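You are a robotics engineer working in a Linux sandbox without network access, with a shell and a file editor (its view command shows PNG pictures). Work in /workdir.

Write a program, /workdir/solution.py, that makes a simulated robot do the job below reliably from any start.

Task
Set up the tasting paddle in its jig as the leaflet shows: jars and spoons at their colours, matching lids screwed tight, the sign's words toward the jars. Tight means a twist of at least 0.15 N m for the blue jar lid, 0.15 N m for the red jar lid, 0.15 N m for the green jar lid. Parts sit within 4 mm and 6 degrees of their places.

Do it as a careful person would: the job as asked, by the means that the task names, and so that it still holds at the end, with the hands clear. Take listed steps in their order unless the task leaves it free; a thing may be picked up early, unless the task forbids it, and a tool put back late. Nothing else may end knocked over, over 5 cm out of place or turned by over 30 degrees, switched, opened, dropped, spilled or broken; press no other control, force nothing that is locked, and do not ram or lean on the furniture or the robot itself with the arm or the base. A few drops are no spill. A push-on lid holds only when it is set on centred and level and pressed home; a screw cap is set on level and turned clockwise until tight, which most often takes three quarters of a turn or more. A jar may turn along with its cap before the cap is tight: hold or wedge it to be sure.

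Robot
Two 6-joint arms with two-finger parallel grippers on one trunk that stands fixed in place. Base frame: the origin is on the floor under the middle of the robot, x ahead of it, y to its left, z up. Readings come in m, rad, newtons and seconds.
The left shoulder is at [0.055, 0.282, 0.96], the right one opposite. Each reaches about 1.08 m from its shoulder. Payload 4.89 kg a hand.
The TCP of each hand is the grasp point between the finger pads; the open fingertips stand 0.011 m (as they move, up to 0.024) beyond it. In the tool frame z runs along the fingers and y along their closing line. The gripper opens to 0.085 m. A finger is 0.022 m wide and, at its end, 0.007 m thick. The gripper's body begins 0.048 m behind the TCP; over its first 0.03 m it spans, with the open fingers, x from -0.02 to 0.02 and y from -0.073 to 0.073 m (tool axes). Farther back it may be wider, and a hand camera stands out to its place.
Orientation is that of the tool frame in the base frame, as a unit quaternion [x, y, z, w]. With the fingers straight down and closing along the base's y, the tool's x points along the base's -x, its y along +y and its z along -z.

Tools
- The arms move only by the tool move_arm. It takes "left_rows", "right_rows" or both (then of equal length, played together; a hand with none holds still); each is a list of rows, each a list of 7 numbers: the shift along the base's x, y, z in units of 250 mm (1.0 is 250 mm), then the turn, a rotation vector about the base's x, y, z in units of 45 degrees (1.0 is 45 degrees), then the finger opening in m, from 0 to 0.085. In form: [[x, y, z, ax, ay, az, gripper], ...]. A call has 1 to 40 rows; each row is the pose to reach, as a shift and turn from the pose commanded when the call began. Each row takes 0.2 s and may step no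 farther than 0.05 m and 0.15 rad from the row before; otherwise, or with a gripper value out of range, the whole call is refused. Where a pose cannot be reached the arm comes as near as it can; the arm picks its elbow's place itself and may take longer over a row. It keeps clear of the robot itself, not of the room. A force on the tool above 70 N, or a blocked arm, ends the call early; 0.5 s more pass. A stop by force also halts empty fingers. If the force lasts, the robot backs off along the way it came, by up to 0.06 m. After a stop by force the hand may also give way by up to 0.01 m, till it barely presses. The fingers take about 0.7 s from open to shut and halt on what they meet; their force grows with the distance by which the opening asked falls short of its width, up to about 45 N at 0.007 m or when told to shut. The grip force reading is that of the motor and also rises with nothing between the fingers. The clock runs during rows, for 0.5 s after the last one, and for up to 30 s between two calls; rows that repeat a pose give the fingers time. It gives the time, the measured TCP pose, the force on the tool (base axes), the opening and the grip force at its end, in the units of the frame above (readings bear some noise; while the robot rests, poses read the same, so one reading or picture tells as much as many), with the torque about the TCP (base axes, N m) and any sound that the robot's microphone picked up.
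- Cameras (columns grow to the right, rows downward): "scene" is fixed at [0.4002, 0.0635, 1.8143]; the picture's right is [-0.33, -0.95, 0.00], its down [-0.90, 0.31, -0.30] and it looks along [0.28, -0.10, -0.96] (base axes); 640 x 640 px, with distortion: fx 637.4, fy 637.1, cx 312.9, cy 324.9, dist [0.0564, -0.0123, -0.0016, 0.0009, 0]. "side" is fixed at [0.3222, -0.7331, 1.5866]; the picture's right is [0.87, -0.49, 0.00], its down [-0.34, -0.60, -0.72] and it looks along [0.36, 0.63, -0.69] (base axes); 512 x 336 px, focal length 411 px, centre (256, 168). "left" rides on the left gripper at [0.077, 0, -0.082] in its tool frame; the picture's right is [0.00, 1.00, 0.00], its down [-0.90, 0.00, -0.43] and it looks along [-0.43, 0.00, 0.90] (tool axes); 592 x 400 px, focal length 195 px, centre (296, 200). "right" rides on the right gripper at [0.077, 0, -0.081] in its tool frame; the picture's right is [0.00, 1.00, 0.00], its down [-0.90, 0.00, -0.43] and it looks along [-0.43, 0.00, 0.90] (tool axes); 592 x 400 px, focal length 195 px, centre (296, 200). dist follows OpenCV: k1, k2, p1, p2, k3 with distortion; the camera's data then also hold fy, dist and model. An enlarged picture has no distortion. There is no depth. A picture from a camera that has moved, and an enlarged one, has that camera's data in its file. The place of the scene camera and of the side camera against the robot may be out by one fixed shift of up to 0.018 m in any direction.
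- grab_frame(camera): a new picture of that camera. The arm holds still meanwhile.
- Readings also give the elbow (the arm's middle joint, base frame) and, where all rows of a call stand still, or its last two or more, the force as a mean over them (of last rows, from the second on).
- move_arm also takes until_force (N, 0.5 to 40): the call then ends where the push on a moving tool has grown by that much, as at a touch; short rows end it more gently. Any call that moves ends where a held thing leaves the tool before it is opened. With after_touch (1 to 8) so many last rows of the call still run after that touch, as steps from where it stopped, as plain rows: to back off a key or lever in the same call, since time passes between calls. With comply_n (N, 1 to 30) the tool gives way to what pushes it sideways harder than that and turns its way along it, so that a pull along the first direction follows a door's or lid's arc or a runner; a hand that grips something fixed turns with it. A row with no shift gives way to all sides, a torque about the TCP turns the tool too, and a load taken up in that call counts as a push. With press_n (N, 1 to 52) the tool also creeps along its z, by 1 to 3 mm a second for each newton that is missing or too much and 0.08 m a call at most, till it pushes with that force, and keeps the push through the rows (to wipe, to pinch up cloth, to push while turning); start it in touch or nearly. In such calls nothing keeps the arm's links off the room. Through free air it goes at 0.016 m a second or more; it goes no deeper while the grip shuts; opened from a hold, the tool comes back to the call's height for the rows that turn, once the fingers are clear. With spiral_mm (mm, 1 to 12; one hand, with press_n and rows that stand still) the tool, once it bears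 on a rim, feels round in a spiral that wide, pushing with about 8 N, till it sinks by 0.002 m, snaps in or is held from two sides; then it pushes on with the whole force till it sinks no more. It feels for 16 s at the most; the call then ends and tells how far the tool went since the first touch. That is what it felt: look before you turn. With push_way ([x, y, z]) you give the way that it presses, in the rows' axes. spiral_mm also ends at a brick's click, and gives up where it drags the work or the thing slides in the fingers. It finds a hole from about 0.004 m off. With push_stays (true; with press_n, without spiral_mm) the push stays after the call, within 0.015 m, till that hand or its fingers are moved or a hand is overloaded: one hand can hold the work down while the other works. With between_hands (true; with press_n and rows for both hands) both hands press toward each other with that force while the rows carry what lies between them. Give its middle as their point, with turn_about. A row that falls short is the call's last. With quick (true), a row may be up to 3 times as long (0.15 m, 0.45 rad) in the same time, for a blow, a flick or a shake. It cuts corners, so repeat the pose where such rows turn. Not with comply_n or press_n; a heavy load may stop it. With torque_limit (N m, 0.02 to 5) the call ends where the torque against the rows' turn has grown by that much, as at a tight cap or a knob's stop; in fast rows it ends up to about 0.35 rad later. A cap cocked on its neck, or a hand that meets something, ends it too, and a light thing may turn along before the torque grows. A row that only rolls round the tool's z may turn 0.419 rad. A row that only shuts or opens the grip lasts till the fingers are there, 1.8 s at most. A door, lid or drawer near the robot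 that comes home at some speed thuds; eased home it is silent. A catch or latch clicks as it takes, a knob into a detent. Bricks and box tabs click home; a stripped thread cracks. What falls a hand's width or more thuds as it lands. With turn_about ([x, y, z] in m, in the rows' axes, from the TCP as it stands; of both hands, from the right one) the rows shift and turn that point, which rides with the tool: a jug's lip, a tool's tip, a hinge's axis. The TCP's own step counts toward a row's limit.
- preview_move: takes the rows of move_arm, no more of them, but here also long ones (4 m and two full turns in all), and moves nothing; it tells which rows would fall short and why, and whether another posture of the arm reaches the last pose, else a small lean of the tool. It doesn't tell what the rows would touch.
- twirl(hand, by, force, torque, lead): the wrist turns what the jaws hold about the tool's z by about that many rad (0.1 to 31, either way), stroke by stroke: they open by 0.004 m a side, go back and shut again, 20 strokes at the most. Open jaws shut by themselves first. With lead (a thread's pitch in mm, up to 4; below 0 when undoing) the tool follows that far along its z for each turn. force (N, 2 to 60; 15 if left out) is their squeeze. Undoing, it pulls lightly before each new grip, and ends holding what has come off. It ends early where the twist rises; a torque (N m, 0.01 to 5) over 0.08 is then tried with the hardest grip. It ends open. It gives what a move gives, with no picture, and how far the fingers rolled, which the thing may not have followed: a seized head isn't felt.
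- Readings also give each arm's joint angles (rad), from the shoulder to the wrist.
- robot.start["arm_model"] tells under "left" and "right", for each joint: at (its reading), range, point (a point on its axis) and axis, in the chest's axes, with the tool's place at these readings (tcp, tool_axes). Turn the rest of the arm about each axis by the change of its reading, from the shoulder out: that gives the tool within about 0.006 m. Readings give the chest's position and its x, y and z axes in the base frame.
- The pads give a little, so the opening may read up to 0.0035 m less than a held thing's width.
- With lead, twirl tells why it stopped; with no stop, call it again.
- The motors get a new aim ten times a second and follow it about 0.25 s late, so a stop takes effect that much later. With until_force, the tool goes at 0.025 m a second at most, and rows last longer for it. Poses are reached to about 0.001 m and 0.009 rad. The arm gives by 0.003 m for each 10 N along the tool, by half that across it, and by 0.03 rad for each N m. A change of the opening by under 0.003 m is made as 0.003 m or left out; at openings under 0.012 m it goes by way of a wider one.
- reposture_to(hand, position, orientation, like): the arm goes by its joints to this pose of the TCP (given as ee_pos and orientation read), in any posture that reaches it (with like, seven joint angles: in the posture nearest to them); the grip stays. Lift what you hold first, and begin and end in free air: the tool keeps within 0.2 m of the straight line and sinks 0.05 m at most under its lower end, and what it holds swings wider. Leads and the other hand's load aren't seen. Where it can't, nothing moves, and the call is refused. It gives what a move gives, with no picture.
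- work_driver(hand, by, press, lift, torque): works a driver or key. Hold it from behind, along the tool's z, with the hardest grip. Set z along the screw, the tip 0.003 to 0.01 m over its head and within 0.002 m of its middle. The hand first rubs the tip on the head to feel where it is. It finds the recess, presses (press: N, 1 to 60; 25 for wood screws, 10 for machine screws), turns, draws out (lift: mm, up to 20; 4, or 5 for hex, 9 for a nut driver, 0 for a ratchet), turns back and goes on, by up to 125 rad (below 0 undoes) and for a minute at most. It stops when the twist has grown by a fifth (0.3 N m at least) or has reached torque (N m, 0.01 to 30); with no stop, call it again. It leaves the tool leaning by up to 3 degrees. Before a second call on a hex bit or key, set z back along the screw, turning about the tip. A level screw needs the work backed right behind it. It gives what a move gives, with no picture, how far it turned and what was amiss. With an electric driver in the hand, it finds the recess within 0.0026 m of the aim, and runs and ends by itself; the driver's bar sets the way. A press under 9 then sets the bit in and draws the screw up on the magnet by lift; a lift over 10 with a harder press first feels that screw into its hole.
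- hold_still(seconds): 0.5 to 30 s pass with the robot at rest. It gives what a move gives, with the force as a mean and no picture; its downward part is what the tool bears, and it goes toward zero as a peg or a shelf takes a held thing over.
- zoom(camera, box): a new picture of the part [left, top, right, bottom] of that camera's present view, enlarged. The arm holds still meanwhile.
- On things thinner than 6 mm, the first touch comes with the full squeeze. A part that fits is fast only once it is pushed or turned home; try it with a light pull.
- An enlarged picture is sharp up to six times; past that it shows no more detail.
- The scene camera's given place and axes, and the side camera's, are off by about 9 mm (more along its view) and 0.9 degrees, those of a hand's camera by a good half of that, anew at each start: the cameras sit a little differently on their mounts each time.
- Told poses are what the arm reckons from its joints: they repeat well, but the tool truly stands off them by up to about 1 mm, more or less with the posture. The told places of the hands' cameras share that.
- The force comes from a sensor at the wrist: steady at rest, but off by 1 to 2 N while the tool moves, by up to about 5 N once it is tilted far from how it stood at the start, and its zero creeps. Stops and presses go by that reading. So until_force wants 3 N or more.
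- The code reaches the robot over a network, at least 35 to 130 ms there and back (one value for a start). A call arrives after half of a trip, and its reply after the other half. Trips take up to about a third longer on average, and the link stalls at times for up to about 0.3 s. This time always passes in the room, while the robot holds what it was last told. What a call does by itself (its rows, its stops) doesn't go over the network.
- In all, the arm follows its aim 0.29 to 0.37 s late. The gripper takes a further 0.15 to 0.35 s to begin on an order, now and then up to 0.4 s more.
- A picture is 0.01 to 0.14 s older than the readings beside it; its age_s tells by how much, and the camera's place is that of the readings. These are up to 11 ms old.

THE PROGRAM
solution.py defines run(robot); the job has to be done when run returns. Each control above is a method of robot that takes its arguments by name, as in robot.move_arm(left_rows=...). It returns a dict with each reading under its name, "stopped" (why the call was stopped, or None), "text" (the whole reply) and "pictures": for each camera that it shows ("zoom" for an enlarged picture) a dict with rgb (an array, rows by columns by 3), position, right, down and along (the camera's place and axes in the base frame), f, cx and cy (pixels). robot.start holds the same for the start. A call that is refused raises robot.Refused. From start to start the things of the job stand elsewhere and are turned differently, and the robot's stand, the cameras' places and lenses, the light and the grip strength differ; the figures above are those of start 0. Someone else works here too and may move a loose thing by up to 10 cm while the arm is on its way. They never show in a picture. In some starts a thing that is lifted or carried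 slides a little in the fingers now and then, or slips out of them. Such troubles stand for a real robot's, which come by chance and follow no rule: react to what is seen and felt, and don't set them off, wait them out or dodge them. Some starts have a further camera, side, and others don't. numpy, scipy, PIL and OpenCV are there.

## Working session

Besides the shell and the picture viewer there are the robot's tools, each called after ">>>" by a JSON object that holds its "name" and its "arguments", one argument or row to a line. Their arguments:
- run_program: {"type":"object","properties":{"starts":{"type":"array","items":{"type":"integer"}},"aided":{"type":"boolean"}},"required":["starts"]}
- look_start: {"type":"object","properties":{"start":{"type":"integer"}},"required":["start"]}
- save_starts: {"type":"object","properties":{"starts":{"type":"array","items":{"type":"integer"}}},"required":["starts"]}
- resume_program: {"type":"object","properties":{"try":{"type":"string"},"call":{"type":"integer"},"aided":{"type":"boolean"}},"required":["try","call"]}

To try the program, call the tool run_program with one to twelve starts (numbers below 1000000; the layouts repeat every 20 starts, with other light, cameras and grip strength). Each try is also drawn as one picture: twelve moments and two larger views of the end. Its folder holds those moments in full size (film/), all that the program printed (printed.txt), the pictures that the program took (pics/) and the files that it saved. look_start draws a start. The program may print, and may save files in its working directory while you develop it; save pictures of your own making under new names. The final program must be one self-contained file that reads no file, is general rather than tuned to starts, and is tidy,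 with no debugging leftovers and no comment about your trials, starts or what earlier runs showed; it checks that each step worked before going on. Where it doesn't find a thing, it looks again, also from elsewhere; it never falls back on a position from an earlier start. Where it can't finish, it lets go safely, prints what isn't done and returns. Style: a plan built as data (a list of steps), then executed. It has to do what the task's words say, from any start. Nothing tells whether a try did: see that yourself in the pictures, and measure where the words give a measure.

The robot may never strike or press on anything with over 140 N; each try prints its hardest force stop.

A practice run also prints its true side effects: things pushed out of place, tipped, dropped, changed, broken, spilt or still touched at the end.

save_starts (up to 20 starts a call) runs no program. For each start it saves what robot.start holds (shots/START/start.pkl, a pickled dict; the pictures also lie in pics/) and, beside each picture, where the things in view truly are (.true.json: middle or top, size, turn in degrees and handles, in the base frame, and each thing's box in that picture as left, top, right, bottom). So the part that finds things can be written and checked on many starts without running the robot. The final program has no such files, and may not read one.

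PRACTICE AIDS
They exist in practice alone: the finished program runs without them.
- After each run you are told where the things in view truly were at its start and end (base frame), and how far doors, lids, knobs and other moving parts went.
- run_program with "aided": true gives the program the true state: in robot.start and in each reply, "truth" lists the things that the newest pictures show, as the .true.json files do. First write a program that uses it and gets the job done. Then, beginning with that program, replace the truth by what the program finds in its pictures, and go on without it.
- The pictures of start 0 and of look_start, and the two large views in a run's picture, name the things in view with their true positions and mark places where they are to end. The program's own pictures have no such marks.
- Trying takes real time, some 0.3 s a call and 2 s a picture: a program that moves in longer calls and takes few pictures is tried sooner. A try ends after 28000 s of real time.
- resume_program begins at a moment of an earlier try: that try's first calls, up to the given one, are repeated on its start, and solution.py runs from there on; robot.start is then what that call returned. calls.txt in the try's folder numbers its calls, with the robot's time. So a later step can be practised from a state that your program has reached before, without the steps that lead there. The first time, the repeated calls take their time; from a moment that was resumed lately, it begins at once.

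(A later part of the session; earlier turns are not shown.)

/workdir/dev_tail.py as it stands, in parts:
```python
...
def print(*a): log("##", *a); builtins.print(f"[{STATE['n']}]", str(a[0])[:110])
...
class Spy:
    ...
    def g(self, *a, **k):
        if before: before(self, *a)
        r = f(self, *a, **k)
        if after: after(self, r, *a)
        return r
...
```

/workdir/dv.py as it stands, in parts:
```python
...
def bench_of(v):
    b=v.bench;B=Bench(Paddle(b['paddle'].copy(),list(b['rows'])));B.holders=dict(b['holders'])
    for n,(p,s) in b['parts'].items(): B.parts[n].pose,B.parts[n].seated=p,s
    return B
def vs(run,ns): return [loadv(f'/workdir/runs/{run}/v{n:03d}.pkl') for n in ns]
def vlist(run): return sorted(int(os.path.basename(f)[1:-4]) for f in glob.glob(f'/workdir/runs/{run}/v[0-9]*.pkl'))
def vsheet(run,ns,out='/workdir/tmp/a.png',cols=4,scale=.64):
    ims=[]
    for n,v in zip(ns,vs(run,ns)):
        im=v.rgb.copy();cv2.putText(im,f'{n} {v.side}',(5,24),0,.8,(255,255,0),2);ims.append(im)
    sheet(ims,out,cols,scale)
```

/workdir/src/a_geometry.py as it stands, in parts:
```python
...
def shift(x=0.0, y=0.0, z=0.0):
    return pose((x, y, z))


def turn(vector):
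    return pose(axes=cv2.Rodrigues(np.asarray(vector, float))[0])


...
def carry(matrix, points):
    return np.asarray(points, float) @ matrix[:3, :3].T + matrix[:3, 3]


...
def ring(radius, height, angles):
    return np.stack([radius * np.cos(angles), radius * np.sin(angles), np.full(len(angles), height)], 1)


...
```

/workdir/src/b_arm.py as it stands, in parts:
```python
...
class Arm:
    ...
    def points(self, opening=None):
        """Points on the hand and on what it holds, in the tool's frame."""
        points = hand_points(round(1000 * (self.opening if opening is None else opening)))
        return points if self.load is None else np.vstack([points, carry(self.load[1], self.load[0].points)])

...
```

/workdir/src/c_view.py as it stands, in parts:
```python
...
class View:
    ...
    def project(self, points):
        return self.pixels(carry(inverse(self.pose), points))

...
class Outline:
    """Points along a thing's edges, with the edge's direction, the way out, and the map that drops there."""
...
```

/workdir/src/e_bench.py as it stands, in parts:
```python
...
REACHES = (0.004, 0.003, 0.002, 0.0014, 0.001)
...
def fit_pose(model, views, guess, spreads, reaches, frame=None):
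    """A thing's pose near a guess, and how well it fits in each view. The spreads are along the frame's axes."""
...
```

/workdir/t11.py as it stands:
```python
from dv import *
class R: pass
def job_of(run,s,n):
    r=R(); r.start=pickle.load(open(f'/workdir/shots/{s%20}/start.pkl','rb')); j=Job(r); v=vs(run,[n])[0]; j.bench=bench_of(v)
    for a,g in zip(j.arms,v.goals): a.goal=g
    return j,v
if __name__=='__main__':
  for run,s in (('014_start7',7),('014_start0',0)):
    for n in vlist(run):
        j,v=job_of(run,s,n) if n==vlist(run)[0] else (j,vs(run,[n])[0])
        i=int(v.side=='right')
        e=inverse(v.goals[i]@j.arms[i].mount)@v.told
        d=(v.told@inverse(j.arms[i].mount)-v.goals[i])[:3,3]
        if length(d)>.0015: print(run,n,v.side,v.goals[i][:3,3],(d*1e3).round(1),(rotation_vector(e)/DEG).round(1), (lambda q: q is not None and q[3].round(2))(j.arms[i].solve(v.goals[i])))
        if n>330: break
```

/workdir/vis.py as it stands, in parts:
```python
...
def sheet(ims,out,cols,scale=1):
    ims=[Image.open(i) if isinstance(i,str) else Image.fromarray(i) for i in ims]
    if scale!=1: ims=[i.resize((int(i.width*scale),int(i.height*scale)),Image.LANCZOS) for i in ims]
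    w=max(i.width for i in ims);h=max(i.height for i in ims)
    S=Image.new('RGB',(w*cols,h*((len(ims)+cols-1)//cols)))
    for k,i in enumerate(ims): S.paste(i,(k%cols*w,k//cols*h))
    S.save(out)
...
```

>>> {"name": "run_program", "arguments": {
  "starts": [22,38,36,39,27,37,24,33,23,20,25,28],
  "aided": true
}}

```text
start 22: the program ran to its end; ended at 1425 s after 672 calls; force stops 0; side effects: none; picture: runs/018_start22/film.png
truly, at the start (base frame, m): blue sample jar middle [0.723, 0.343, 0.773], turned -42.0 degrees; blue tasting spoon middle [0.863, -0.195, 0.798], turned -90.0 degrees; red sample jar middle [0.847, 0.407, 0.773], turned -178.0 degrees; red tasting spoon middle [0.863, -0.075, 0.798], turned -90.0 degrees; green sample jar middle [0.586, 0.368, 0.762], turned 88.0 degrees; green tasting spoon middle [0.863, -0.135, 0.798], turned -90.0 degrees; tasting sign middle [0.883, 0.385, 0.8], turned -90.0 degrees; blue jar lid middle [0.685, 0.002, 0.755], turned 178.0 degrees; red jar lid middle [0.791, -0.192, 0.755], turned -43.0 degrees; green jar lid middle [0.703, -0.079, 0.755], turned -2.0 degrees
truly, at the end (base frame, m): blue sample jar middle [0.793, 0.204, 0.783], turned -94.0 degrees; blue tasting spoon middle [0.826, 0.17, 0.807], turned -90.0 degrees; red sample jar middle [0.793, 0.126, 0.783], turned 115.0 degrees; red tasting spoon middle [0.829, 0.092, 0.807], turned -90.0 degrees; green sample jar middle [0.793, 0.047, 0.783], turned 55.0 degrees; green tasting spoon middle [0.827, 0.014, 0.807], turned -90.0 degrees; tasting sign middle [0.858, 0.126, 0.81], turned -90.0 degrees; blue jar lid middle [0.793, 0.204, 0.805], turned 126.0 degrees; red jar lid middle [0.793, 0.126, 0.805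], turned -111.0 degrees; green jar lid middle [0.805, 0.079, 0.797], turned 130.0 degrees; orange t-shirt middle [0.765, -0.578, 0.768], its own corners (two of the hem, then the upper outer ends) [[0.767, -0.534, 0.742], [0.755, -0.604, 0.741], [0.831, -0.555, 0.751], [0.795, -0.504, 0.741]], the middle of its top edge [0.799, -0.522, 0.754], 19% lying open
[369] green lid: it does not sit in its seat
[369] green lid: it is no longer where it was
[455] green lid: it was not found
[541] green lid: it was not found
[672] Not done: green lid (it was not found).

start 38: the program ran to its end; ended at 881 s after 457 calls; force stops 0; side effects: none; picture: runs/018_start38/film.png
truly, at the start (base frame, m): blue sample jar middle [0.683, 0.303, 0.773], turned 2.0 degrees; blue tasting spoon middle [0.813, -0.245, 0.798], turned -90.0 degrees; red sample jar middle [0.687, 0.367, 0.773], turned 21.0 degrees; red tasting spoon middle [0.813, -0.125, 0.798], turned -90.0 degrees; green sample jar middle [0.604, 0.251, 0.773], turned -172.0 degrees; green tasting spoon middle [0.813, -0.185, 0.798], turned -90.0 degrees; tasting sign middle [0.833, 0.335, 0.8], turned -90.0 degrees; blue jar lid middle [0.571, -0.15, 0.754], turned 4.0 degrees; red jar lid middle [0.737, -0.2, 0.755], turned 14.0 degrees; green jar lid middle [0.701, -0.117, 0.755], turned -4.0 degrees; tasting board middle [0.725, 0.075, 0.752], turned -90.0 degrees; walnut paddle middle [0.76, 0.075, 0.761], turned -90.0 degrees
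truly, at the end (base frame, m): blue sample jar middle [0.743, 0.155, 0.783], turned -14.0 degrees; blue tasting spoon middle [0.777, 0.12, 0.807], turned -90.0 degrees; red sample jar middle [0.743, 0.076, 0.783], turned -41.0 degrees; red tasting spoon middle [0.777, 0.042, 0.807], turned -90.0 degrees; green sample jar middle [0.743, -0.001, 0.783], turned 127.0 degrees; green tasting spoon middle [0.778, -0.036, 0.807], turned -90.0 degrees; tasting sign middle [0.809, 0.076, 0.81], turned -90.0 degrees; blue jar lid middle [0.743, 0.155, 0.805], turned -54.0 degrees; red jar lid middle [0.743, 0.076, 0.805], turned -48.0 degrees; green jar lid middle [0.743, -0.001, 0.805], turned -20.0 degrees; orange t-shirt middle [0.715, -0.628, 0.768], its own corners (two of the hem, then the upper outer ends) [[0.717, -0.584, 0.742], [0.705, -0.654, 0.741], [0.781, -0.605, 0.751], [0.745, -0.554, 0.741]], the middle of its top edge [0.749, -0.572, 0.754], 19% lying open
[457] The paddle is set up.

start 36: the program ran to its end; ended at 973 s after 480 calls; force stops 0; side effects: none; picture: runs/018_start36/film.png
truly, at the start (base frame, m): blue sample jar middle [0.79, 0.211, 0.773], turned -143.0 degrees; blue tasting spoon middle [0.863, -0.295, 0.798], turned -90.0 degrees; red sample jar middle [0.798, 0.283, 0.773], turned -117.0 degrees; red tasting spoon middle [0.863, -0.175, 0.798], turned -90.0 degrees; green sample jar middle [0.601, 0.185, 0.769], turned 66.0 degrees; green tasting spoon middle [0.863, -0.235, 0.798], turned -90.0 degrees; tasting sign middle [0.883, 0.285, 0.8], turned -90.0 degrees; blue jar lid middle [0.635, -0.183, 0.755], turned -138.0 degrees; red jar lid middle [0.741, -0.27, 0.755], turned -105.0 degrees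; green jar lid middle [0.709, -0.172, 0.755], turned 26.0 degrees; tasting board middle [0.775, 0.025, 0.752], turned -90.0 degrees; walnut paddle middle [0.81, 0.025, 0.761], turned -90.0 degrees
truly, at the end (base frame, m): blue sample jar middle [0.794, 0.105, 0.783], turned 150.0 degrees; blue tasting spoon middle [0.83, 0.07, 0.807], turned -90.0 degrees; red sample jar middle [0.793, 0.026, 0.783], turned -179.0 degrees; red tasting spoon middle [0.828, -0.008, 0.807], turned -90.0 degrees; green sample jar middle [0.794, -0.051, 0.783], turned 13.0 degrees; green tasting spoon middle [0.83, -0.086, 0.807], turned -90.0 degrees; tasting sign middle [0.858, 0.026, 0.81], turned -90.0 degrees; blue jar lid middle [0.794, 0.105, 0.805], turned 156.0 degrees; red jar lid middle [0.793, 0.026, 0.805], turned -166.0 degrees; green jar lid middle [0.794, -0.051, 0.805], turned -30.0 degrees
[93] blue jar: it was moved
[480] The paddle is set up.

start 39: the program ran to its end; ended at 932 s after 457 calls; force stops 0; side effects: none; picture: runs/018_start39/film.png
truly, at the start (base frame, m): blue sample jar middle [0.587, 0.298, 0.773], turned -21.0 degrees; blue tasting spoon middle [0.763, -0.195, 0.798], turned -90.0 degrees; red sample jar middle [0.652, 0.495, 0.771], turned -124.0 degrees; red tasting spoon middle [0.763, -0.075, 0.798], turned -90.0 degrees; green sample jar middle [0.501, 0.361, 0.765], turned 159.0 degrees; green tasting spoon middle [0.763, -0.135, 0.798], turned -90.0 degrees; tasting sign middle [0.783, 0.385, 0.8], turned -90.0 degrees; blue jar lid middle [0.523, -0.047, 0.755], turned -126.0 degrees; red jar lid middle [0.655, -0.175, 0.755], turned -90.0 degrees; green jar lid middle [0.66, -0.069, 0.755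], turned 163.0 degrees; walnut paddle middle [0.71, 0.125, 0.761], turned -90.0 degrees; tasting board middle [0.675, 0.125, 0.752], turned -90.0 degrees
truly, at the end (base frame, m): blue sample jar middle [0.693, 0.205, 0.783], turned -91.0 degrees; blue tasting spoon middle [0.726, 0.17, 0.807], turned -90.0 degrees; red sample jar middle [0.693, 0.127, 0.783], turned 136.0 degrees; red tasting spoon middle [0.729, 0.093, 0.807], turned -90.0 degrees; green sample jar middle [0.693, 0.048, 0.783], turned 98.0 degrees; green tasting spoon middle [0.727, 0.014, 0.807], turned -90.0 degrees; tasting sign middle [0.756, 0.126, 0.81], turned -90.0 degrees; blue jar lid middle [0.693, 0.205, 0.805], turned 163.0 degrees; red jar lid middle [0.693, 0.127, 0.805], turned -147.0 degrees; green jar lid middle [0.693, 0.048, 0.805], turned 147.0 degrees; orange t-shirt middle [0.665, -0.578, 0.768], its own corners (two of the hem, then the upper outer ends) [[0.667, -0.534, 0.742], [0.655, -0.604, 0.741], [0.731, -0.555, 0.751], [0.695, -0.504, 0.741]], the middle of its top edge [0.699, -0.522, 0.754], 19% lying open
[457] The paddle is set up.

start 27: the program ran to its end; ended at 1035 s after 477 calls; force stops 0; side effects: none; picture: runs/018_start27/film.png
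truly, at the start (base frame, m): blue sample jar middle [0.792, 0.261, 0.773], turned -174.0 degrees; blue tasting spoon middle [0.913, -0.295, 0.798], turned -90.0 degrees; red sample jar middle [0.79, 0.406, 0.769], turned 4.0 degrees; red tasting spoon middle [0.913, -0.175, 0.798], turned -90.0 degrees; green sample jar middle [0.7, 0.249, 0.773], turned 0.0 degrees; green tasting spoon middle [0.913, -0.235, 0.798], turned -90.0 degrees; tasting sign middle [0.933, 0.285, 0.8], turned -90.0 degrees; blue jar lid middle [0.673, -0.194, 0.755], turned 0.0 degrees; red jar lid middle [0.837, -0.318, 0.755], turned -155.0 degrees; green jar lid middle [0.835, -0.201, 0.755], turned -143.0 degrees
truly, at the end (base frame, m): blue sample jar middle [0.844, 0.105, 0.783], turned 131.0 degrees; blue tasting spoon middle [0.878, 0.07, 0.807], turned -90.0 degrees; red sample jar middle [0.843, 0.026, 0.783], turned -46.0 degrees; red tasting spoon middle [0.878, -0.008, 0.807], turned -90.0 degrees; green sample jar middle [0.843, -0.051, 0.783], turned -78.0 degrees; green tasting spoon middle [0.879, -0.086, 0.807], turned -90.0 degrees; tasting sign middle [0.908, 0.026, 0.81], turned -90.0 degrees; blue jar lid middle [0.844, 0.105, 0.805], turned -56.0 degrees; red jar lid middle [0.843, 0.026, 0.805], turned 154.0 degrees; green jar lid middle [0.843, -0.051, 0.805], turned 158.0 degrees
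[477] The paddle is set up.

start 37: the program ran to its end; ended at 936 s after 462 calls; force stops 0; side effects: none; picture: runs/018_start37/film.png
truly, at the start (base frame, m): blue sample jar middle [0.708, 0.305, 0.773], turned 48.0 degrees; blue tasting spoon middle [0.863, -0.195, 0.798], turned -90.0 degrees; red sample jar middle [0.729, 0.531, 0.765], turned 30.0 degrees; red tasting spoon middle [0.863, -0.075, 0.798], turned -90.0 degrees; green sample jar middle [0.631, 0.273, 0.773], turned 107.0 degrees; green tasting spoon middle [0.863, -0.135, 0.798], turned -90.0 degrees; tasting sign middle [0.883, 0.385, 0.8], turned -90.0 degrees; blue jar lid middle [0.682, -0.031, 0.755], turned -89.0 degrees; red jar lid middle [0.791, -0.19, 0.755], turned -75.0 degrees; green jar lid middle [0.77, -0.085, 0.755], turned -90.0 degrees; tasting board middle [0.775, 0.125, 0.752], turned -90.0 degrees; walnut paddle middle [0.81, 0.125, 0.761], turned -90.0 degrees
truly, at the end (base frame, m): blue sample jar middle [0.794, 0.205, 0.783], turned -16.0 degrees; blue tasting spoon middle [0.83, 0.17, 0.807], turned -90.0 degrees; red sample jar middle [0.794, 0.127, 0.783], turned -39.0 degrees; red tasting spoon middle [0.829, 0.092, 0.807], turned -90.0 degrees; green sample jar middle [0.793, 0.048, 0.783], turned 54.0 degrees; green tasting spoon middle [0.83, 0.014, 0.807], turned -90.0 degrees; tasting sign middle [0.858, 0.126, 0.81], turned -90.0 degrees; blue jar lid middle [0.794, 0.205, 0.805], turned -145.0 degrees; red jar lid middle [0.794, 0.127, 0.805], turned -144.0 degrees; green jar lid middle [0.793, 0.048, 0.805], turned -142.0 degrees; orange t-shirt middle [0.765, -0.578, 0.768], its own corners (two of the hem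, then the upper outer ends) [[0.767, -0.534, 0.742], [0.755, -0.604, 0.741], [0.831, -0.555, 0.751], [0.795, -0.504, 0.741]], the middle of its top edge [0.799, -0.522, 0.754], 19% lying open
[462] The paddle is set up.

start 24: the program ran to its end; ended at 895 s after 449 calls; force stops 0; side effects: none; picture: runs/018_start24/film.png
truly, at the start (base frame, m): blue sample jar middle [0.61, 0.3, 0.773], turned 129.0 degrees; blue tasting spoon middle [0.763, -0.245, 0.798], turned -90.0 degrees; red sample jar middle [0.693, 0.404, 0.773], turned -122.0 degrees; red tasting spoon middle [0.763, -0.125, 0.798], turned -90.0 degrees; green sample jar middle [0.513, 0.258, 0.77], turned 34.0 degrees; green tasting spoon middle [0.763, -0.185, 0.798], turned -90.0 degrees; tasting sign middle [0.783, 0.335, 0.8], turned -90.0 degrees; blue jar lid middle [0.563, -0.094, 0.755], turned -180.0 degrees; red jar lid middle [0.624, -0.281, 0.755], turned -16.0 degrees; green jar lid middle [0.629, -0.155, 0.755], turned 10.0 degrees; tasting board middle [0.675, 0.075, 0.752], turned -90.0 degrees; walnut paddle middle [0.71, 0.075, 0.761], turned -90.0 degrees
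truly, at the end (base frame, m): blue sample jar middle [0.693, 0.155, 0.783], turned 74.0 degrees; blue tasting spoon middle [0.727, 0.12, 0.807], turned -90.0 degrees; red sample jar middle [0.693, 0.077, 0.783], turned 173.0 degrees; red tasting spoon middle [0.727, 0.043, 0.807], turned -90.0 degrees; green sample jar middle [0.693, -0.001, 0.783], turned -29.0 degrees; green tasting spoon middle [0.727, -0.036, 0.807], turned -90.0 degrees; tasting sign middle [0.758, 0.077, 0.81], turned -90.0 degrees; blue jar lid middle [0.693, 0.155, 0.805], turned 125.0 degrees; red jar lid middle [0.693, 0.077, 0.805], turned -81.0 degrees; green jar lid middle [0.693, -0.001, 0.805], turned -54.0 degrees; orange t-shirt middle [0.665, -0.628, 0.768], its own corners (two of the hem, then the upper outer ends) [[0.667, -0.584, 0.742], [0.655, -0.654, 0.741], [0.731, -0.605, 0.751], [0.695, -0.554, 0.741]], the middle of its top edge [0.699, -0.572, 0.754], 19% lying open
[449] The paddle is set up.

start 33: the program ran to its end; ended at 871 s after 442 calls; force stops 0; side effects: none; picture: runs/018_start33/film.png
truly, at the start (base frame, m): blue sample jar middle [0.645, 0.366, 0.773], turned 22.0 degrees; blue tasting spoon middle [0.763, -0.195, 0.798], turned -90.0 degrees; red sample jar middle [0.631, 0.438, 0.773], turned -107.0 degrees; red tasting spoon middle [0.763, -0.075, 0.798], turned -90.0 degrees; green sample jar middle [0.564, 0.29, 0.773], turned 178.0 degrees; green tasting spoon middle [0.763, -0.135, 0.798], turned -90.0 degrees; tasting sign middle [0.783, 0.385, 0.8], turned -90.0 degrees; blue jar lid middle [0.528, -0.114, 0.755], turned 31.0 degrees; red jar lid middle [0.671, -0.25, 0.752], turned 76.0 degrees; green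 jar lid middle [0.655, -0.049, 0.755], turned -170.0 degrees; walnut paddle middle [0.71, 0.125, 0.761], turned -90.0 degrees; tasting board middle [0.675, 0.125, 0.752], turned -90.0 degrees
truly, at the end (base frame, m): blue sample jar middle [0.693, 0.204, 0.783], turned -20.0 degrees; blue tasting spoon middle [0.73, 0.17, 0.807], turned -90.0 degrees; red sample jar middle [0.695, 0.126, 0.783], turned -174.0 degrees; red tasting spoon middle [0.728, 0.092, 0.807], turned -90.0 degrees; green sample jar middle [0.694, 0.048, 0.783], turned 110.0 degrees; green tasting spoon middle [0.728, 0.015, 0.807], turned -90.0 degrees; tasting sign middle [0.76, 0.127, 0.81], turned -90.0 degrees; blue jar lid middle [0.693, 0.204, 0.805], turned -25.0 degrees; red jar lid middle [0.695, 0.126, 0.805], turned 75.0 degrees; green jar lid middle [0.694, 0.048, 0.805], turned -164.0 degrees; orange t-shirt middle [0.665, -0.578, 0.768], its own corners (two of the hem, then the upper outer ends) [[0.667, -0.534, 0.742], [0.655, -0.604, 0.741], [0.731, -0.555, 0.751], [0.695, -0.504, 0.741]], the middle of its top edge [0.699, -0.522, 0.754], 19% lying open
[442] The paddle is set up.

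start 23: the program ran to its end; ended at 920 s after 441 calls; force stops 0; side effects: none; picture: runs/018_start23/film.png
truly, at the start (base frame, m): blue sample jar middle [0.773, 0.308, 0.773], turned -179.0 degrees; blue tasting spoon middle [0.863, -0.245, 0.798], turned -90.0 degrees; red sample jar middle [0.725, 0.375, 0.773], turned 33.0 degrees; red tasting spoon middle [0.863, -0.125, 0.798], turned -90.0 degrees; green sample jar middle [0.63, 0.228, 0.773], turned 113.0 degrees; green tasting spoon middle [0.863, -0.185, 0.798], turned -90.0 degrees; tasting sign middle [0.883, 0.335, 0.8], turned -90.0 degrees; blue jar lid middle [0.688, -0.052, 0.755], turned 75.0 degrees; red jar lid middle [0.707, -0.233, 0.755], turned -80.0 degrees; green jar lid middle [0.77, -0.135, 0.755], turned -90.0 degrees; tasting board middle [0.775, 0.075, 0.752], turned -90.0 degrees; walnut paddle middle [0.81, 0.075, 0.761], turned -90.0 degrees
truly, at the end (base frame, m): blue sample jar middle [0.794, 0.154, 0.783], turned 112.0 degrees; blue tasting spoon middle [0.829, 0.12, 0.807], turned -90.0 degrees; red sample jar middle [0.794, 0.077, 0.783], turned -32.0 degrees; red tasting spoon middle [0.83, 0.042, 0.807], turned -90.0 degrees; green sample jar middle [0.794, -0.001, 0.783], turned 55.0 degrees; green tasting spoon middle [0.828, -0.036, 0.807], turned -90.0 degrees; tasting sign middle [0.858, 0.076, 0.81], turned -90.0 degrees; blue jar lid middle [0.794, 0.154, 0.805], turned 7.0 degrees; red jar lid middle [0.794, 0.077, 0.805], turned -146.0 degrees; green jar lid middle [0.794, -0.001, 0.805], turned -147.0 degrees; orange t-shirt middle [0.765, -0.628, 0.768], its own corners (two of the hem, then the upper outer ends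) [[0.767, -0.584, 0.742], [0.755, -0.654, 0.741], [0.831, -0.605, 0.751], [0.795, -0.554, 0.741]], the middle of its top edge [0.799, -0.572, 0.754], 19% lying open
[441] The paddle is set up.

start 20: the program ran to its end; ended at 958 s after 453 calls; force stops 0; side effects: none; picture: runs/018_start20/film.png
truly, at the start (base frame, m): blue sample jar middle [0.776, 0.119, 0.773], turned -9.0 degrees; blue tasting spoon middle [0.863, -0.395, 0.798], turned -90.0 degrees; red sample jar middle [0.698, 0.276, 0.773], turned 3.0 degrees; red tasting spoon middle [0.863, -0.275, 0.798], turned -90.0 degrees; green sample jar middle [0.605, 0.158, 0.769], turned 115.0 degrees; green tasting spoon middle [0.863, -0.335, 0.798], turned -90.0 degrees; tasting sign middle [0.883, 0.185, 0.8], turned -90.0 degrees; blue jar lid middle [0.626, -0.222, 0.755], turned -86.0 degrees; red jar lid middle [0.667, -0.386, 0.755], turned 18.0 degrees; green jar lid middle [0.745, -0.268, 0.755], turned -4.0 degrees; tasting board middle [0.775, -0.075, 0.752], turned -90.0 degrees; walnut paddle middle [0.81, -0.075, 0.761], turned -90.0 degrees
truly, at the end (base frame, m): blue sample jar middle [0.794, 0.004, 0.783], turned -70.0 degrees; blue tasting spoon middle [0.828, -0.03, 0.807], turned -90.0 degrees; red sample jar middle [0.794, -0.074, 0.783], turned -82.0 degrees; red tasting spoon middle [0.828, -0.108, 0.807], turned -90.0 degrees; green sample jar middle [0.794, -0.151, 0.783], turned 49.0 degrees; green tasting spoon middle [0.827, -0.186, 0.807], turned -90.0 degrees; tasting sign middle [0.858, -0.074, 0.81], turned -90.0 degrees; blue jar lid middle [0.794, 0.004, 0.805], turned -146.0 degrees; red jar lid middle [0.794, -0.074,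 0.805], turned -64.0 degrees; green jar lid middle [0.794, -0.151, 0.805], turned -25.0 degrees
[453] The paddle is set up.

start 25: the program ran to its end; ended at 902 s after 448 calls; force stops 0; side effects: none; picture: runs/018_start25/film.png
truly, at the start (base frame, m): blue sample jar middle [0.653, 0.257, 0.773], turned -56.0 degrees; blue tasting spoon middle [0.763, -0.245, 0.798], turned -90.0 degrees; red sample jar middle [0.741, 0.456, 0.769], turned 13.0 degrees; red tasting spoon middle [0.763, -0.125, 0.798], turned -90.0 degrees; green sample jar middle [0.559, 0.307, 0.773], turned 138.0 degrees; green tasting spoon middle [0.763, -0.185, 0.798], turned -90.0 degrees; tasting sign middle [0.783, 0.335, 0.8], turned -90.0 degrees; blue jar lid middle [0.578, -0.107, 0.755], turned 29.0 degrees; red jar lid middle [0.598, -0.322, 0.747], turned -176.0 degrees; green jar lid middle [0.67, -0.135, 0.755], turned -90.0 degrees; tasting board middle [0.675, 0.075, 0.752], turned -90.0 degrees; walnut paddle middle [0.71, 0.075, 0.761], turned -90.0 degrees
truly, at the end (base frame, m): blue sample jar middle [0.693, 0.154, 0.783], turned -63.0 degrees; blue tasting spoon middle [0.73, 0.121, 0.807], turned -90.0 degrees; red sample jar middle [0.693, 0.077, 0.783], turned -37.0 degrees; red tasting spoon middle [0.728, 0.042, 0.807], turned -90.0 degrees; green sample jar middle [0.693, -0.001, 0.783], turned 84.0 degrees; green tasting spoon middle [0.727, -0.036, 0.807], turned -90.0 degrees; tasting sign middle [0.758, 0.076, 0.81], turned -90.0 degrees; blue jar lid middle [0.693, 0.154, 0.805], turned -24.0 degrees; red jar lid middle [0.693, 0.077, 0.805], turned -149.0 degrees; green jar lid middle [0.693, -0.001, 0.805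], turned -144.0 degrees; orange t-shirt middle [0.665, -0.628, 0.768], its own corners (two of the hem, then the upper outer ends) [[0.667, -0.584, 0.742], [0.655, -0.654, 0.741], [0.731, -0.605, 0.751], [0.695, -0.554, 0.741]], the middle of its top edge [0.699, -0.572, 0.754], 19% lying open
[448] The paddle is set up.

start 28: the program ran to its end; ended at 915 s after 473 calls; force stops 0; side effects: none; picture: runs/018_start28/film.png
truly, at the start (base frame, m): blue sample jar middle [0.556, 0.286, 0.773], turned 179.0 degrees; blue tasting spoon middle [0.713, -0.245, 0.798], turned -90.0 degrees; red sample jar middle [0.569, 0.403, 0.773], turned 32.0 degrees; red tasting spoon middle [0.713, -0.125, 0.798], turned -90.0 degrees; green sample jar middle [0.464, 0.267, 0.77], turned 177.0 degrees; green tasting spoon middle [0.713, -0.185, 0.798], turned -90.0 degrees; tasting sign middle [0.733, 0.335, 0.8], turned -90.0 degrees; blue jar lid middle [0.504, -0.126, 0.755], turned -85.0 degrees; red jar lid middle [0.636, -0.316, 0.747], turned -65.0 degrees; green jar lid middle [0.62, -0.135, 0.755], turned -90.0 degrees; walnut paddle middle [0.66, 0.075, 0.761], turned -90.0 degrees; tasting board middle [0.625, 0.075, 0.752], turned -90.0 degrees
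truly, at the end (base frame, m): blue sample jar middle [0.643, 0.155, 0.783], turned 174.0 degrees; blue tasting spoon middle [0.678, 0.12, 0.807], turned -90.0 degrees; red sample jar middle [0.643, 0.077, 0.783], turned -28.0 degrees; red tasting spoon middle [0.677, 0.042, 0.807], turned -90.0 degrees; green sample jar middle [0.643, -0.001, 0.783], turned 129.0 degrees; green tasting spoon middle [0.677, -0.036, 0.807], turned -90.0 degrees; tasting sign middle [0.707, 0.076, 0.81], turned -90.0 degrees; blue jar lid middle [0.643, 0.155, 0.805], turned -144.0 degrees; red jar lid middle [0.643, 0.077, 0.805], turned -49.0 degrees; green jar lid middle [0.643, -0.001, 0.805], turned -143.0 degrees; orange t-shirt middle [0.615, -0.628, 0.768], its own corners (two of the hem, then the upper outer ends) [[0.617, -0.584, 0.742], [0.605, -0.654, 0.741], [0.681, -0.605, 0.751], [0.645, -0.554, 0.741]], the middle of its top edge [0.649, -0.572, 0.754], 19% lying open
[83] blue jar: it was moved
[473] The paddle is set up.
```

```bash
cd /workdir; awk -F'[][ ]' '$2>=140 && $2<=180' runs/018_start22/log.txt | grep -v anchor | cut -c1-170;  awk -F'[][ ]' '$2>=290 && $2<=372' runs/018_start22/log.txt | grep -v anchor | cut -c1-170
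```

```text
[141 271]     follow [-0.1  0.5 -0. ] [0.81 0.74] [0.8099 0.1249 0.7742]
[141 271] confirm red jar [ 0.7 -0.1  0.4] 0.2 [0.63 0.67] [0.794 0.125 0.784] err [-0.5 -0.3  0.6] tilt 0.2/0
[147 280]   at green jar [0.584 0.368 0.762] err [-2.2  0.2  0.3] tilt 86.5/90
[147 280] route green jar left lean 30 pick yaw -3 place yaw 0 open 0.062 direct
[151 290]   last look [0.6]
[158 311]   witness right [ 0.6004 -0.1456  1.0521] 45
[160 311]   held green jar shift [-0.8 -0.4  0.6] rot [ 0.1  2.8 -0. ] [0.795 0.046 0.813] err [-1.  -0.6 -1.9] tilt 2.8/176 [0.71 0.71]
[164 322]   ! move_arm {'until_force': 5} stopped in row 18 (left hand): the force on the tool changed by as much as   
[164 322]   lowered True [ 0.3 -0.2  0.1] [-3.3  0.3  1.2]
[172 333]     follow [0.7 0.7 0. ] [0.94 0.75] [0.8099 0.1249 0.7742]
[172 333] confirm green jar [ 0.6 -0.2 -2.6] 0.9 [0.52 0.56] [0.795 0.047 0.781] err [-0.4 -0.3 -2.4] tilt 0.9/180
[180 348]   at blue lid [0.685 0.001 0.756] err [-0.1 -0.7  0.6] tilt 1.7/0
[180 348] route blue lid left lean 0 pick yaw 0 place yaw 0 open 0.064 direct
[292 615]     follow [-0.4  1.7 -0. ] [0.87 0.7 ] [0.8099 0.1249 0.7742]
[292 615] confirm red lid [-0.4  0.4  0.7] 3.0 [0.82 0.94] [0.793 0.125 0.806] err [ 0.3 -0.8  0.9] tilt 3.0/0
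[300 629]   at green lid [ 0.703 -0.079  0.755] err [-0.  -0.3 -0. ] tilt 1.4/0
[300 629] route green lid right lean 0 pick yaw 0 place yaw 0 open 0.064 direct
[304 636]   last look [0.92]
[311 654]   witness left [0.6849 0.2341 1.0473] -60
[313 654]   held green lid shift [-0.5 -1.9  1.2] rot [0.1 0.9 0. ] [0.795 0.045 0.83 ] err [ 0.6 -1.  -1. ] tilt 0.9/0 [0.94 0.76]
[317 664]   ! move_arm {'until_force': 5} stopped in row 13 (right hand): the force on the tool changed by as much as  
[318 667]   ! move_arm {'press_n': 7, 'push_way': [0, 0, -1]}   
[319 684]   ! move_arm {'press_n': 7, 'push_way': [0, 0, -1], 'spiral_mm': 3}   ['the right tool went since the first touch: [-0.0011, 0.0007, -0.0005]']
[319 684]   lowered False [-1.1  0.7  4.6] [ 1.7 -2.7  5.6]
[324 693]   witness left [0.6849 0.2341 1.0473] -60
[326 693]   held green lid shift [-0.6  0.3 -1.3] rot [-0.  -0.7  0. ] [0.795 0.047 0.833] err [ 0.6 -1.9 -0.5] tilt 0.7/1 [0.96 0.62]
[330 703]   ! move_arm {'until_force': 5} stopped in row 12 (right hand): the force on the tool changed by as much as  
[331 706]   ! move_arm {'press_n': 7, 'push_way': [0, 0, -1]}   
[332 723]   ! move_arm {'press_n': 7, 'push_way': [0, 0, -1], 'spiral_mm': 3}   ['the right tool went since the first touch: [0.0009, 0.0018, -0.0008]']
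[332 723]   lowered False [1.7 1.9 4.8] [-2.   0.4  8.4]
[337 730]   witness left [0.6059 0.1544 1.0473] -30
[339 730]   held green lid shift [-0.   0.6  0.1] rot [-0.2  1.1 -0. ] [0.794 0.047 0.831] err [ 1.1 -1.6 -0.8] tilt 1.1/1 [0.95 0.77]
[343 740]   ! move_arm {'until_force': 5} stopped in row 13 (right hand): the force on the tool changed by as much as  
[344 742]   ! move_arm {'press_n': 7, 'push_way': [0, 0, -1]}   
[345 759]   ! move_arm {'press_n': 7, 'push_way': [0, 0, -1], 'spiral_mm': 3}   ['the right tool went since the first touch: [0.0005, 0.0018, -0.0006]']
[345 759]   lowered True [0.8 1.8 3.9] [-3.4 -3.   7.9]
[346 763]     stroke 17 -125 [0.7975 0.0493 0.8306] [ 0.1 -2.1  4.2] 0.0 0.0452
[347 765]     stroke 2 -125 [0.7975 0.0491 0.8284] [-0.7 -1.2 -0.1] 0.01 0.0577
[349 777]     stroke 52 125 [0.7934 0.0471 0.8246] [ 0.1 -1.9  0. ] -0.03 0.0577
[350 779]     stroke 2 125 [0.7909 0.0414 0.8367] [-17.4 -18.6  23.1] -0.01 0.0208
[351 786]     stroke 31 -110 [0.8082 0.051  0.8388] [ 8.4 -3.1  8.3] 0.13 0.0177
[352 788]     stroke 2 -110 [0.8088 0.051  0.8386] [ 0.  -1.9  0.3] 0.0 0.0567
[353 796]     stroke 36 60 [0.7891 0.0485 0.8166] [-1.3 -1.6  2.7] 0.03 0.0588
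[354 802]     stroke 2 60 [0.789  0.0489 0.817 ] [-0.3  0.   2.1] 0.0 0.058
[355 803]     stroke 2 60 [0.7882 0.0498 0.8166] [ 5.3 -3.1  9.2] 0.01 0.058
[356 805]     stroke 6 46 [0.7877 0.0528 0.8152] [ 1.  -3.7 10.2] 0.14 0.0577
[357 807]     stroke 6 32 [0.7888 0.0543 0.8153] [ 0.8 -7.7 11.7] 0.14 0.0577
[358 809]     stroke 6 18 [0.7917 0.0562 0.815 ] [ 0.9 -7.3 10.7] 0.08 0.058
[359 812]     stroke 6 4 [0.7968 0.057  0.8163] [ 8.6 -8.2 11.9] 0.25 0.0577
[360 814]     stroke 6 -10 [0.8014 0.0562 0.8188] [  9.1 -13.4  14.6] 0.46 0.0551
[361 817]     stroke 12 -10 [0.797  0.0528 0.8183] [ 7.8 13.   7.6] 0.06 0.0556
[369 830]     follow [-0.8  0.5 -0. ] [0.81 0.91] [0.8099 0.1249 0.7742]
[369 830] confirm green lid [-0.2  0.  -2. ] 0.4 [0.11 0.09] [0.794 0.047 0.803] err [-11.1 -32.2   6.2] tilt 0.4/90
[369 830] ## green lid: it does not sit in its seat
[369 830] ## green lid: it is no longer where it was
```

```bash
cd /workdir; python - <<'E'
from t11 import *
run='018_start22'; ns=[n for n in vlist(run) if 136<=n<=172]; print(ns)
vsheet(run,ns,cols=3,scale=.8)
E
```

```text
[138, 141, 144, 147, 151, 159, 160, 169, 172]
```

View /workdir/tmp/a.png

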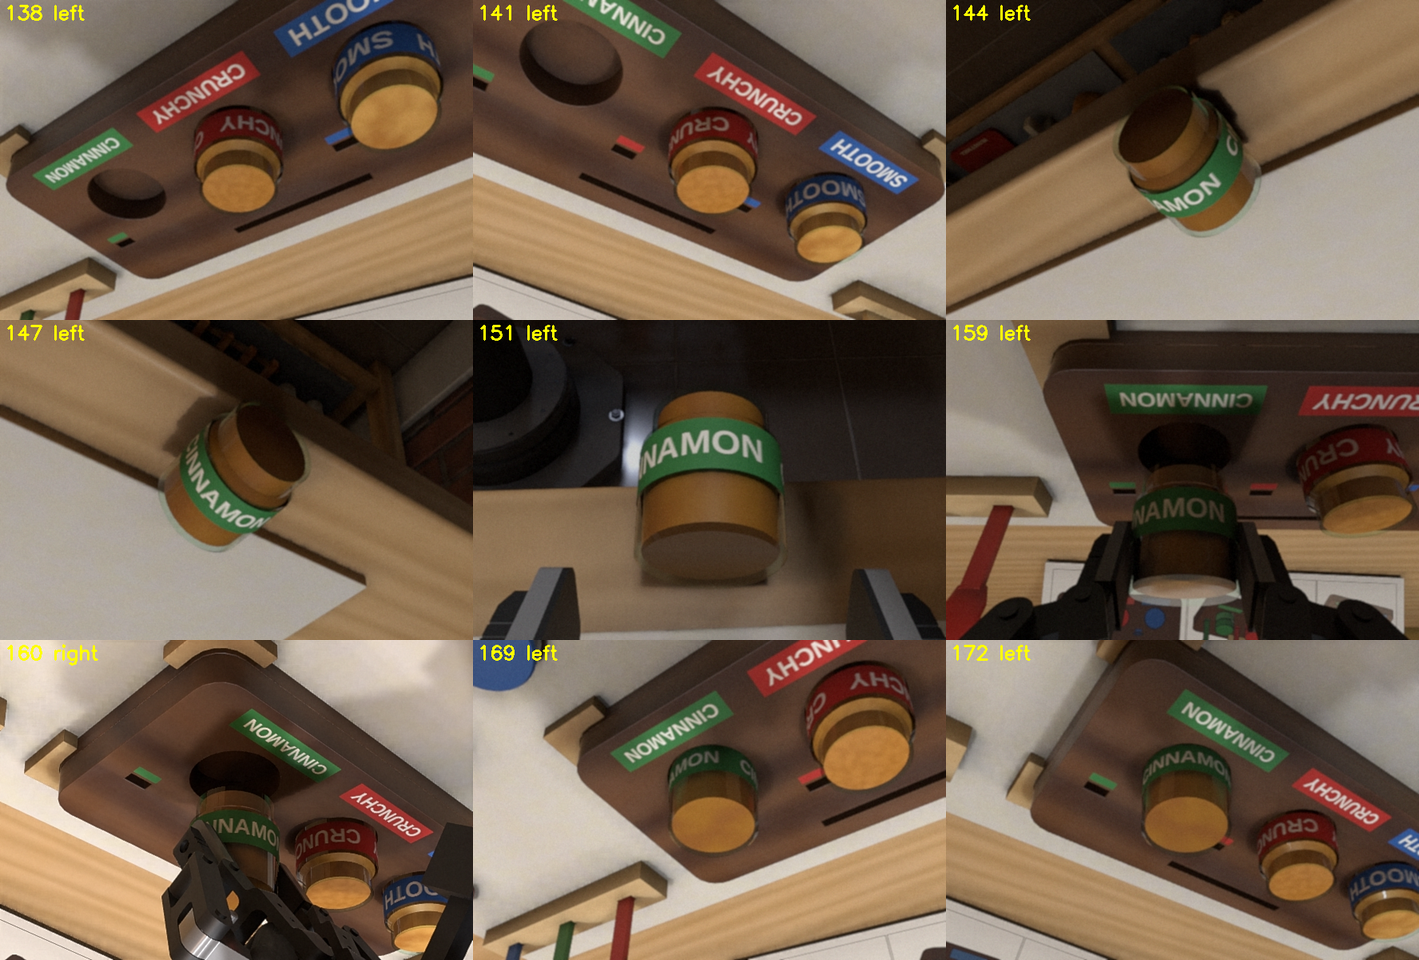

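```bash
cd /workdir; cat > t22.py <<'E'
from t11 import *
run='018_start22'
def band_fit(part,V,g):
    class M:
        def outline(s,eye):
            e=part.outline(eye); k=e.channels!='amber'; o=Outline(); o.channels,o.points,o.along,o.outward=e.channels[k],e.points[k],e.along[k],e.outward[k]; return o
    return fit_pose(M(),V,g,(.005,)*3+(.15,)*3,REACHES)
flip=shift(z=.0009)@turn(Y*np.pi)@shift(z=-.0009)
ims=[]
for ns,name,fl in (((144,147),'green jar',1),((169,172),'green jar',1),((138,141),'red jar',0)):
    V=vs(run,ns); B=bench_of(vs(run,[151 if ns[0]==144 else 180 if 180 in vlist(run) else 177])[0]); part=B.parts[name]; g=part.pose
    if ns[0]==169: g=shift(z=-.004)@g
    if ns[0]==144: pass
    w,s=band_fit(part,V,g@flip if fl else g); print(w[:3,3],w[:3,2],s)
    for v in V:
        im=cv2.resize(v.rgb,None,fx=2,fy=2,interpolation=cv2.INTER_CUBIC)
        for r,z,c in ((.0173,.0232,(255,255,0)),(.02,-.023,(0,255,255)),(.02,.013,(255,0,255))):
            for u in v.project(carry(w,ring(r,z,np.arange(0,6.28,.2)))): cv2.circle(im,(int(u[0]*2+.5),int(u[1]*2+.5)),1,c,-1)
        c=(v.project(w[:3,3])*2).astype(int); ims.append(im[max(0,c[1]-230):max(0,c[1]-230)+460,c[0]-230:c[0]+230])
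sheet(ims,'tmp/a.png',3,1)
E
python t22.py
```

```text
[0.5856 0.3682 0.7624] [-0.9971  0.0428 -0.0633] [np.float64(0.8275862068965517), np.float64(0.8793103448275862)]
[0.7945 0.0475 0.7823] [-0.0058 -0.022  -0.9997] [np.float64(0.8448275862068966), np.float64(0.896551724137931)]
[0.7942 0.1254 0.7827] [ 0.0306 -0.0056  0.9995] [np.float64(0.7931034482758621), np.float64(0.7413793103448276)]
```

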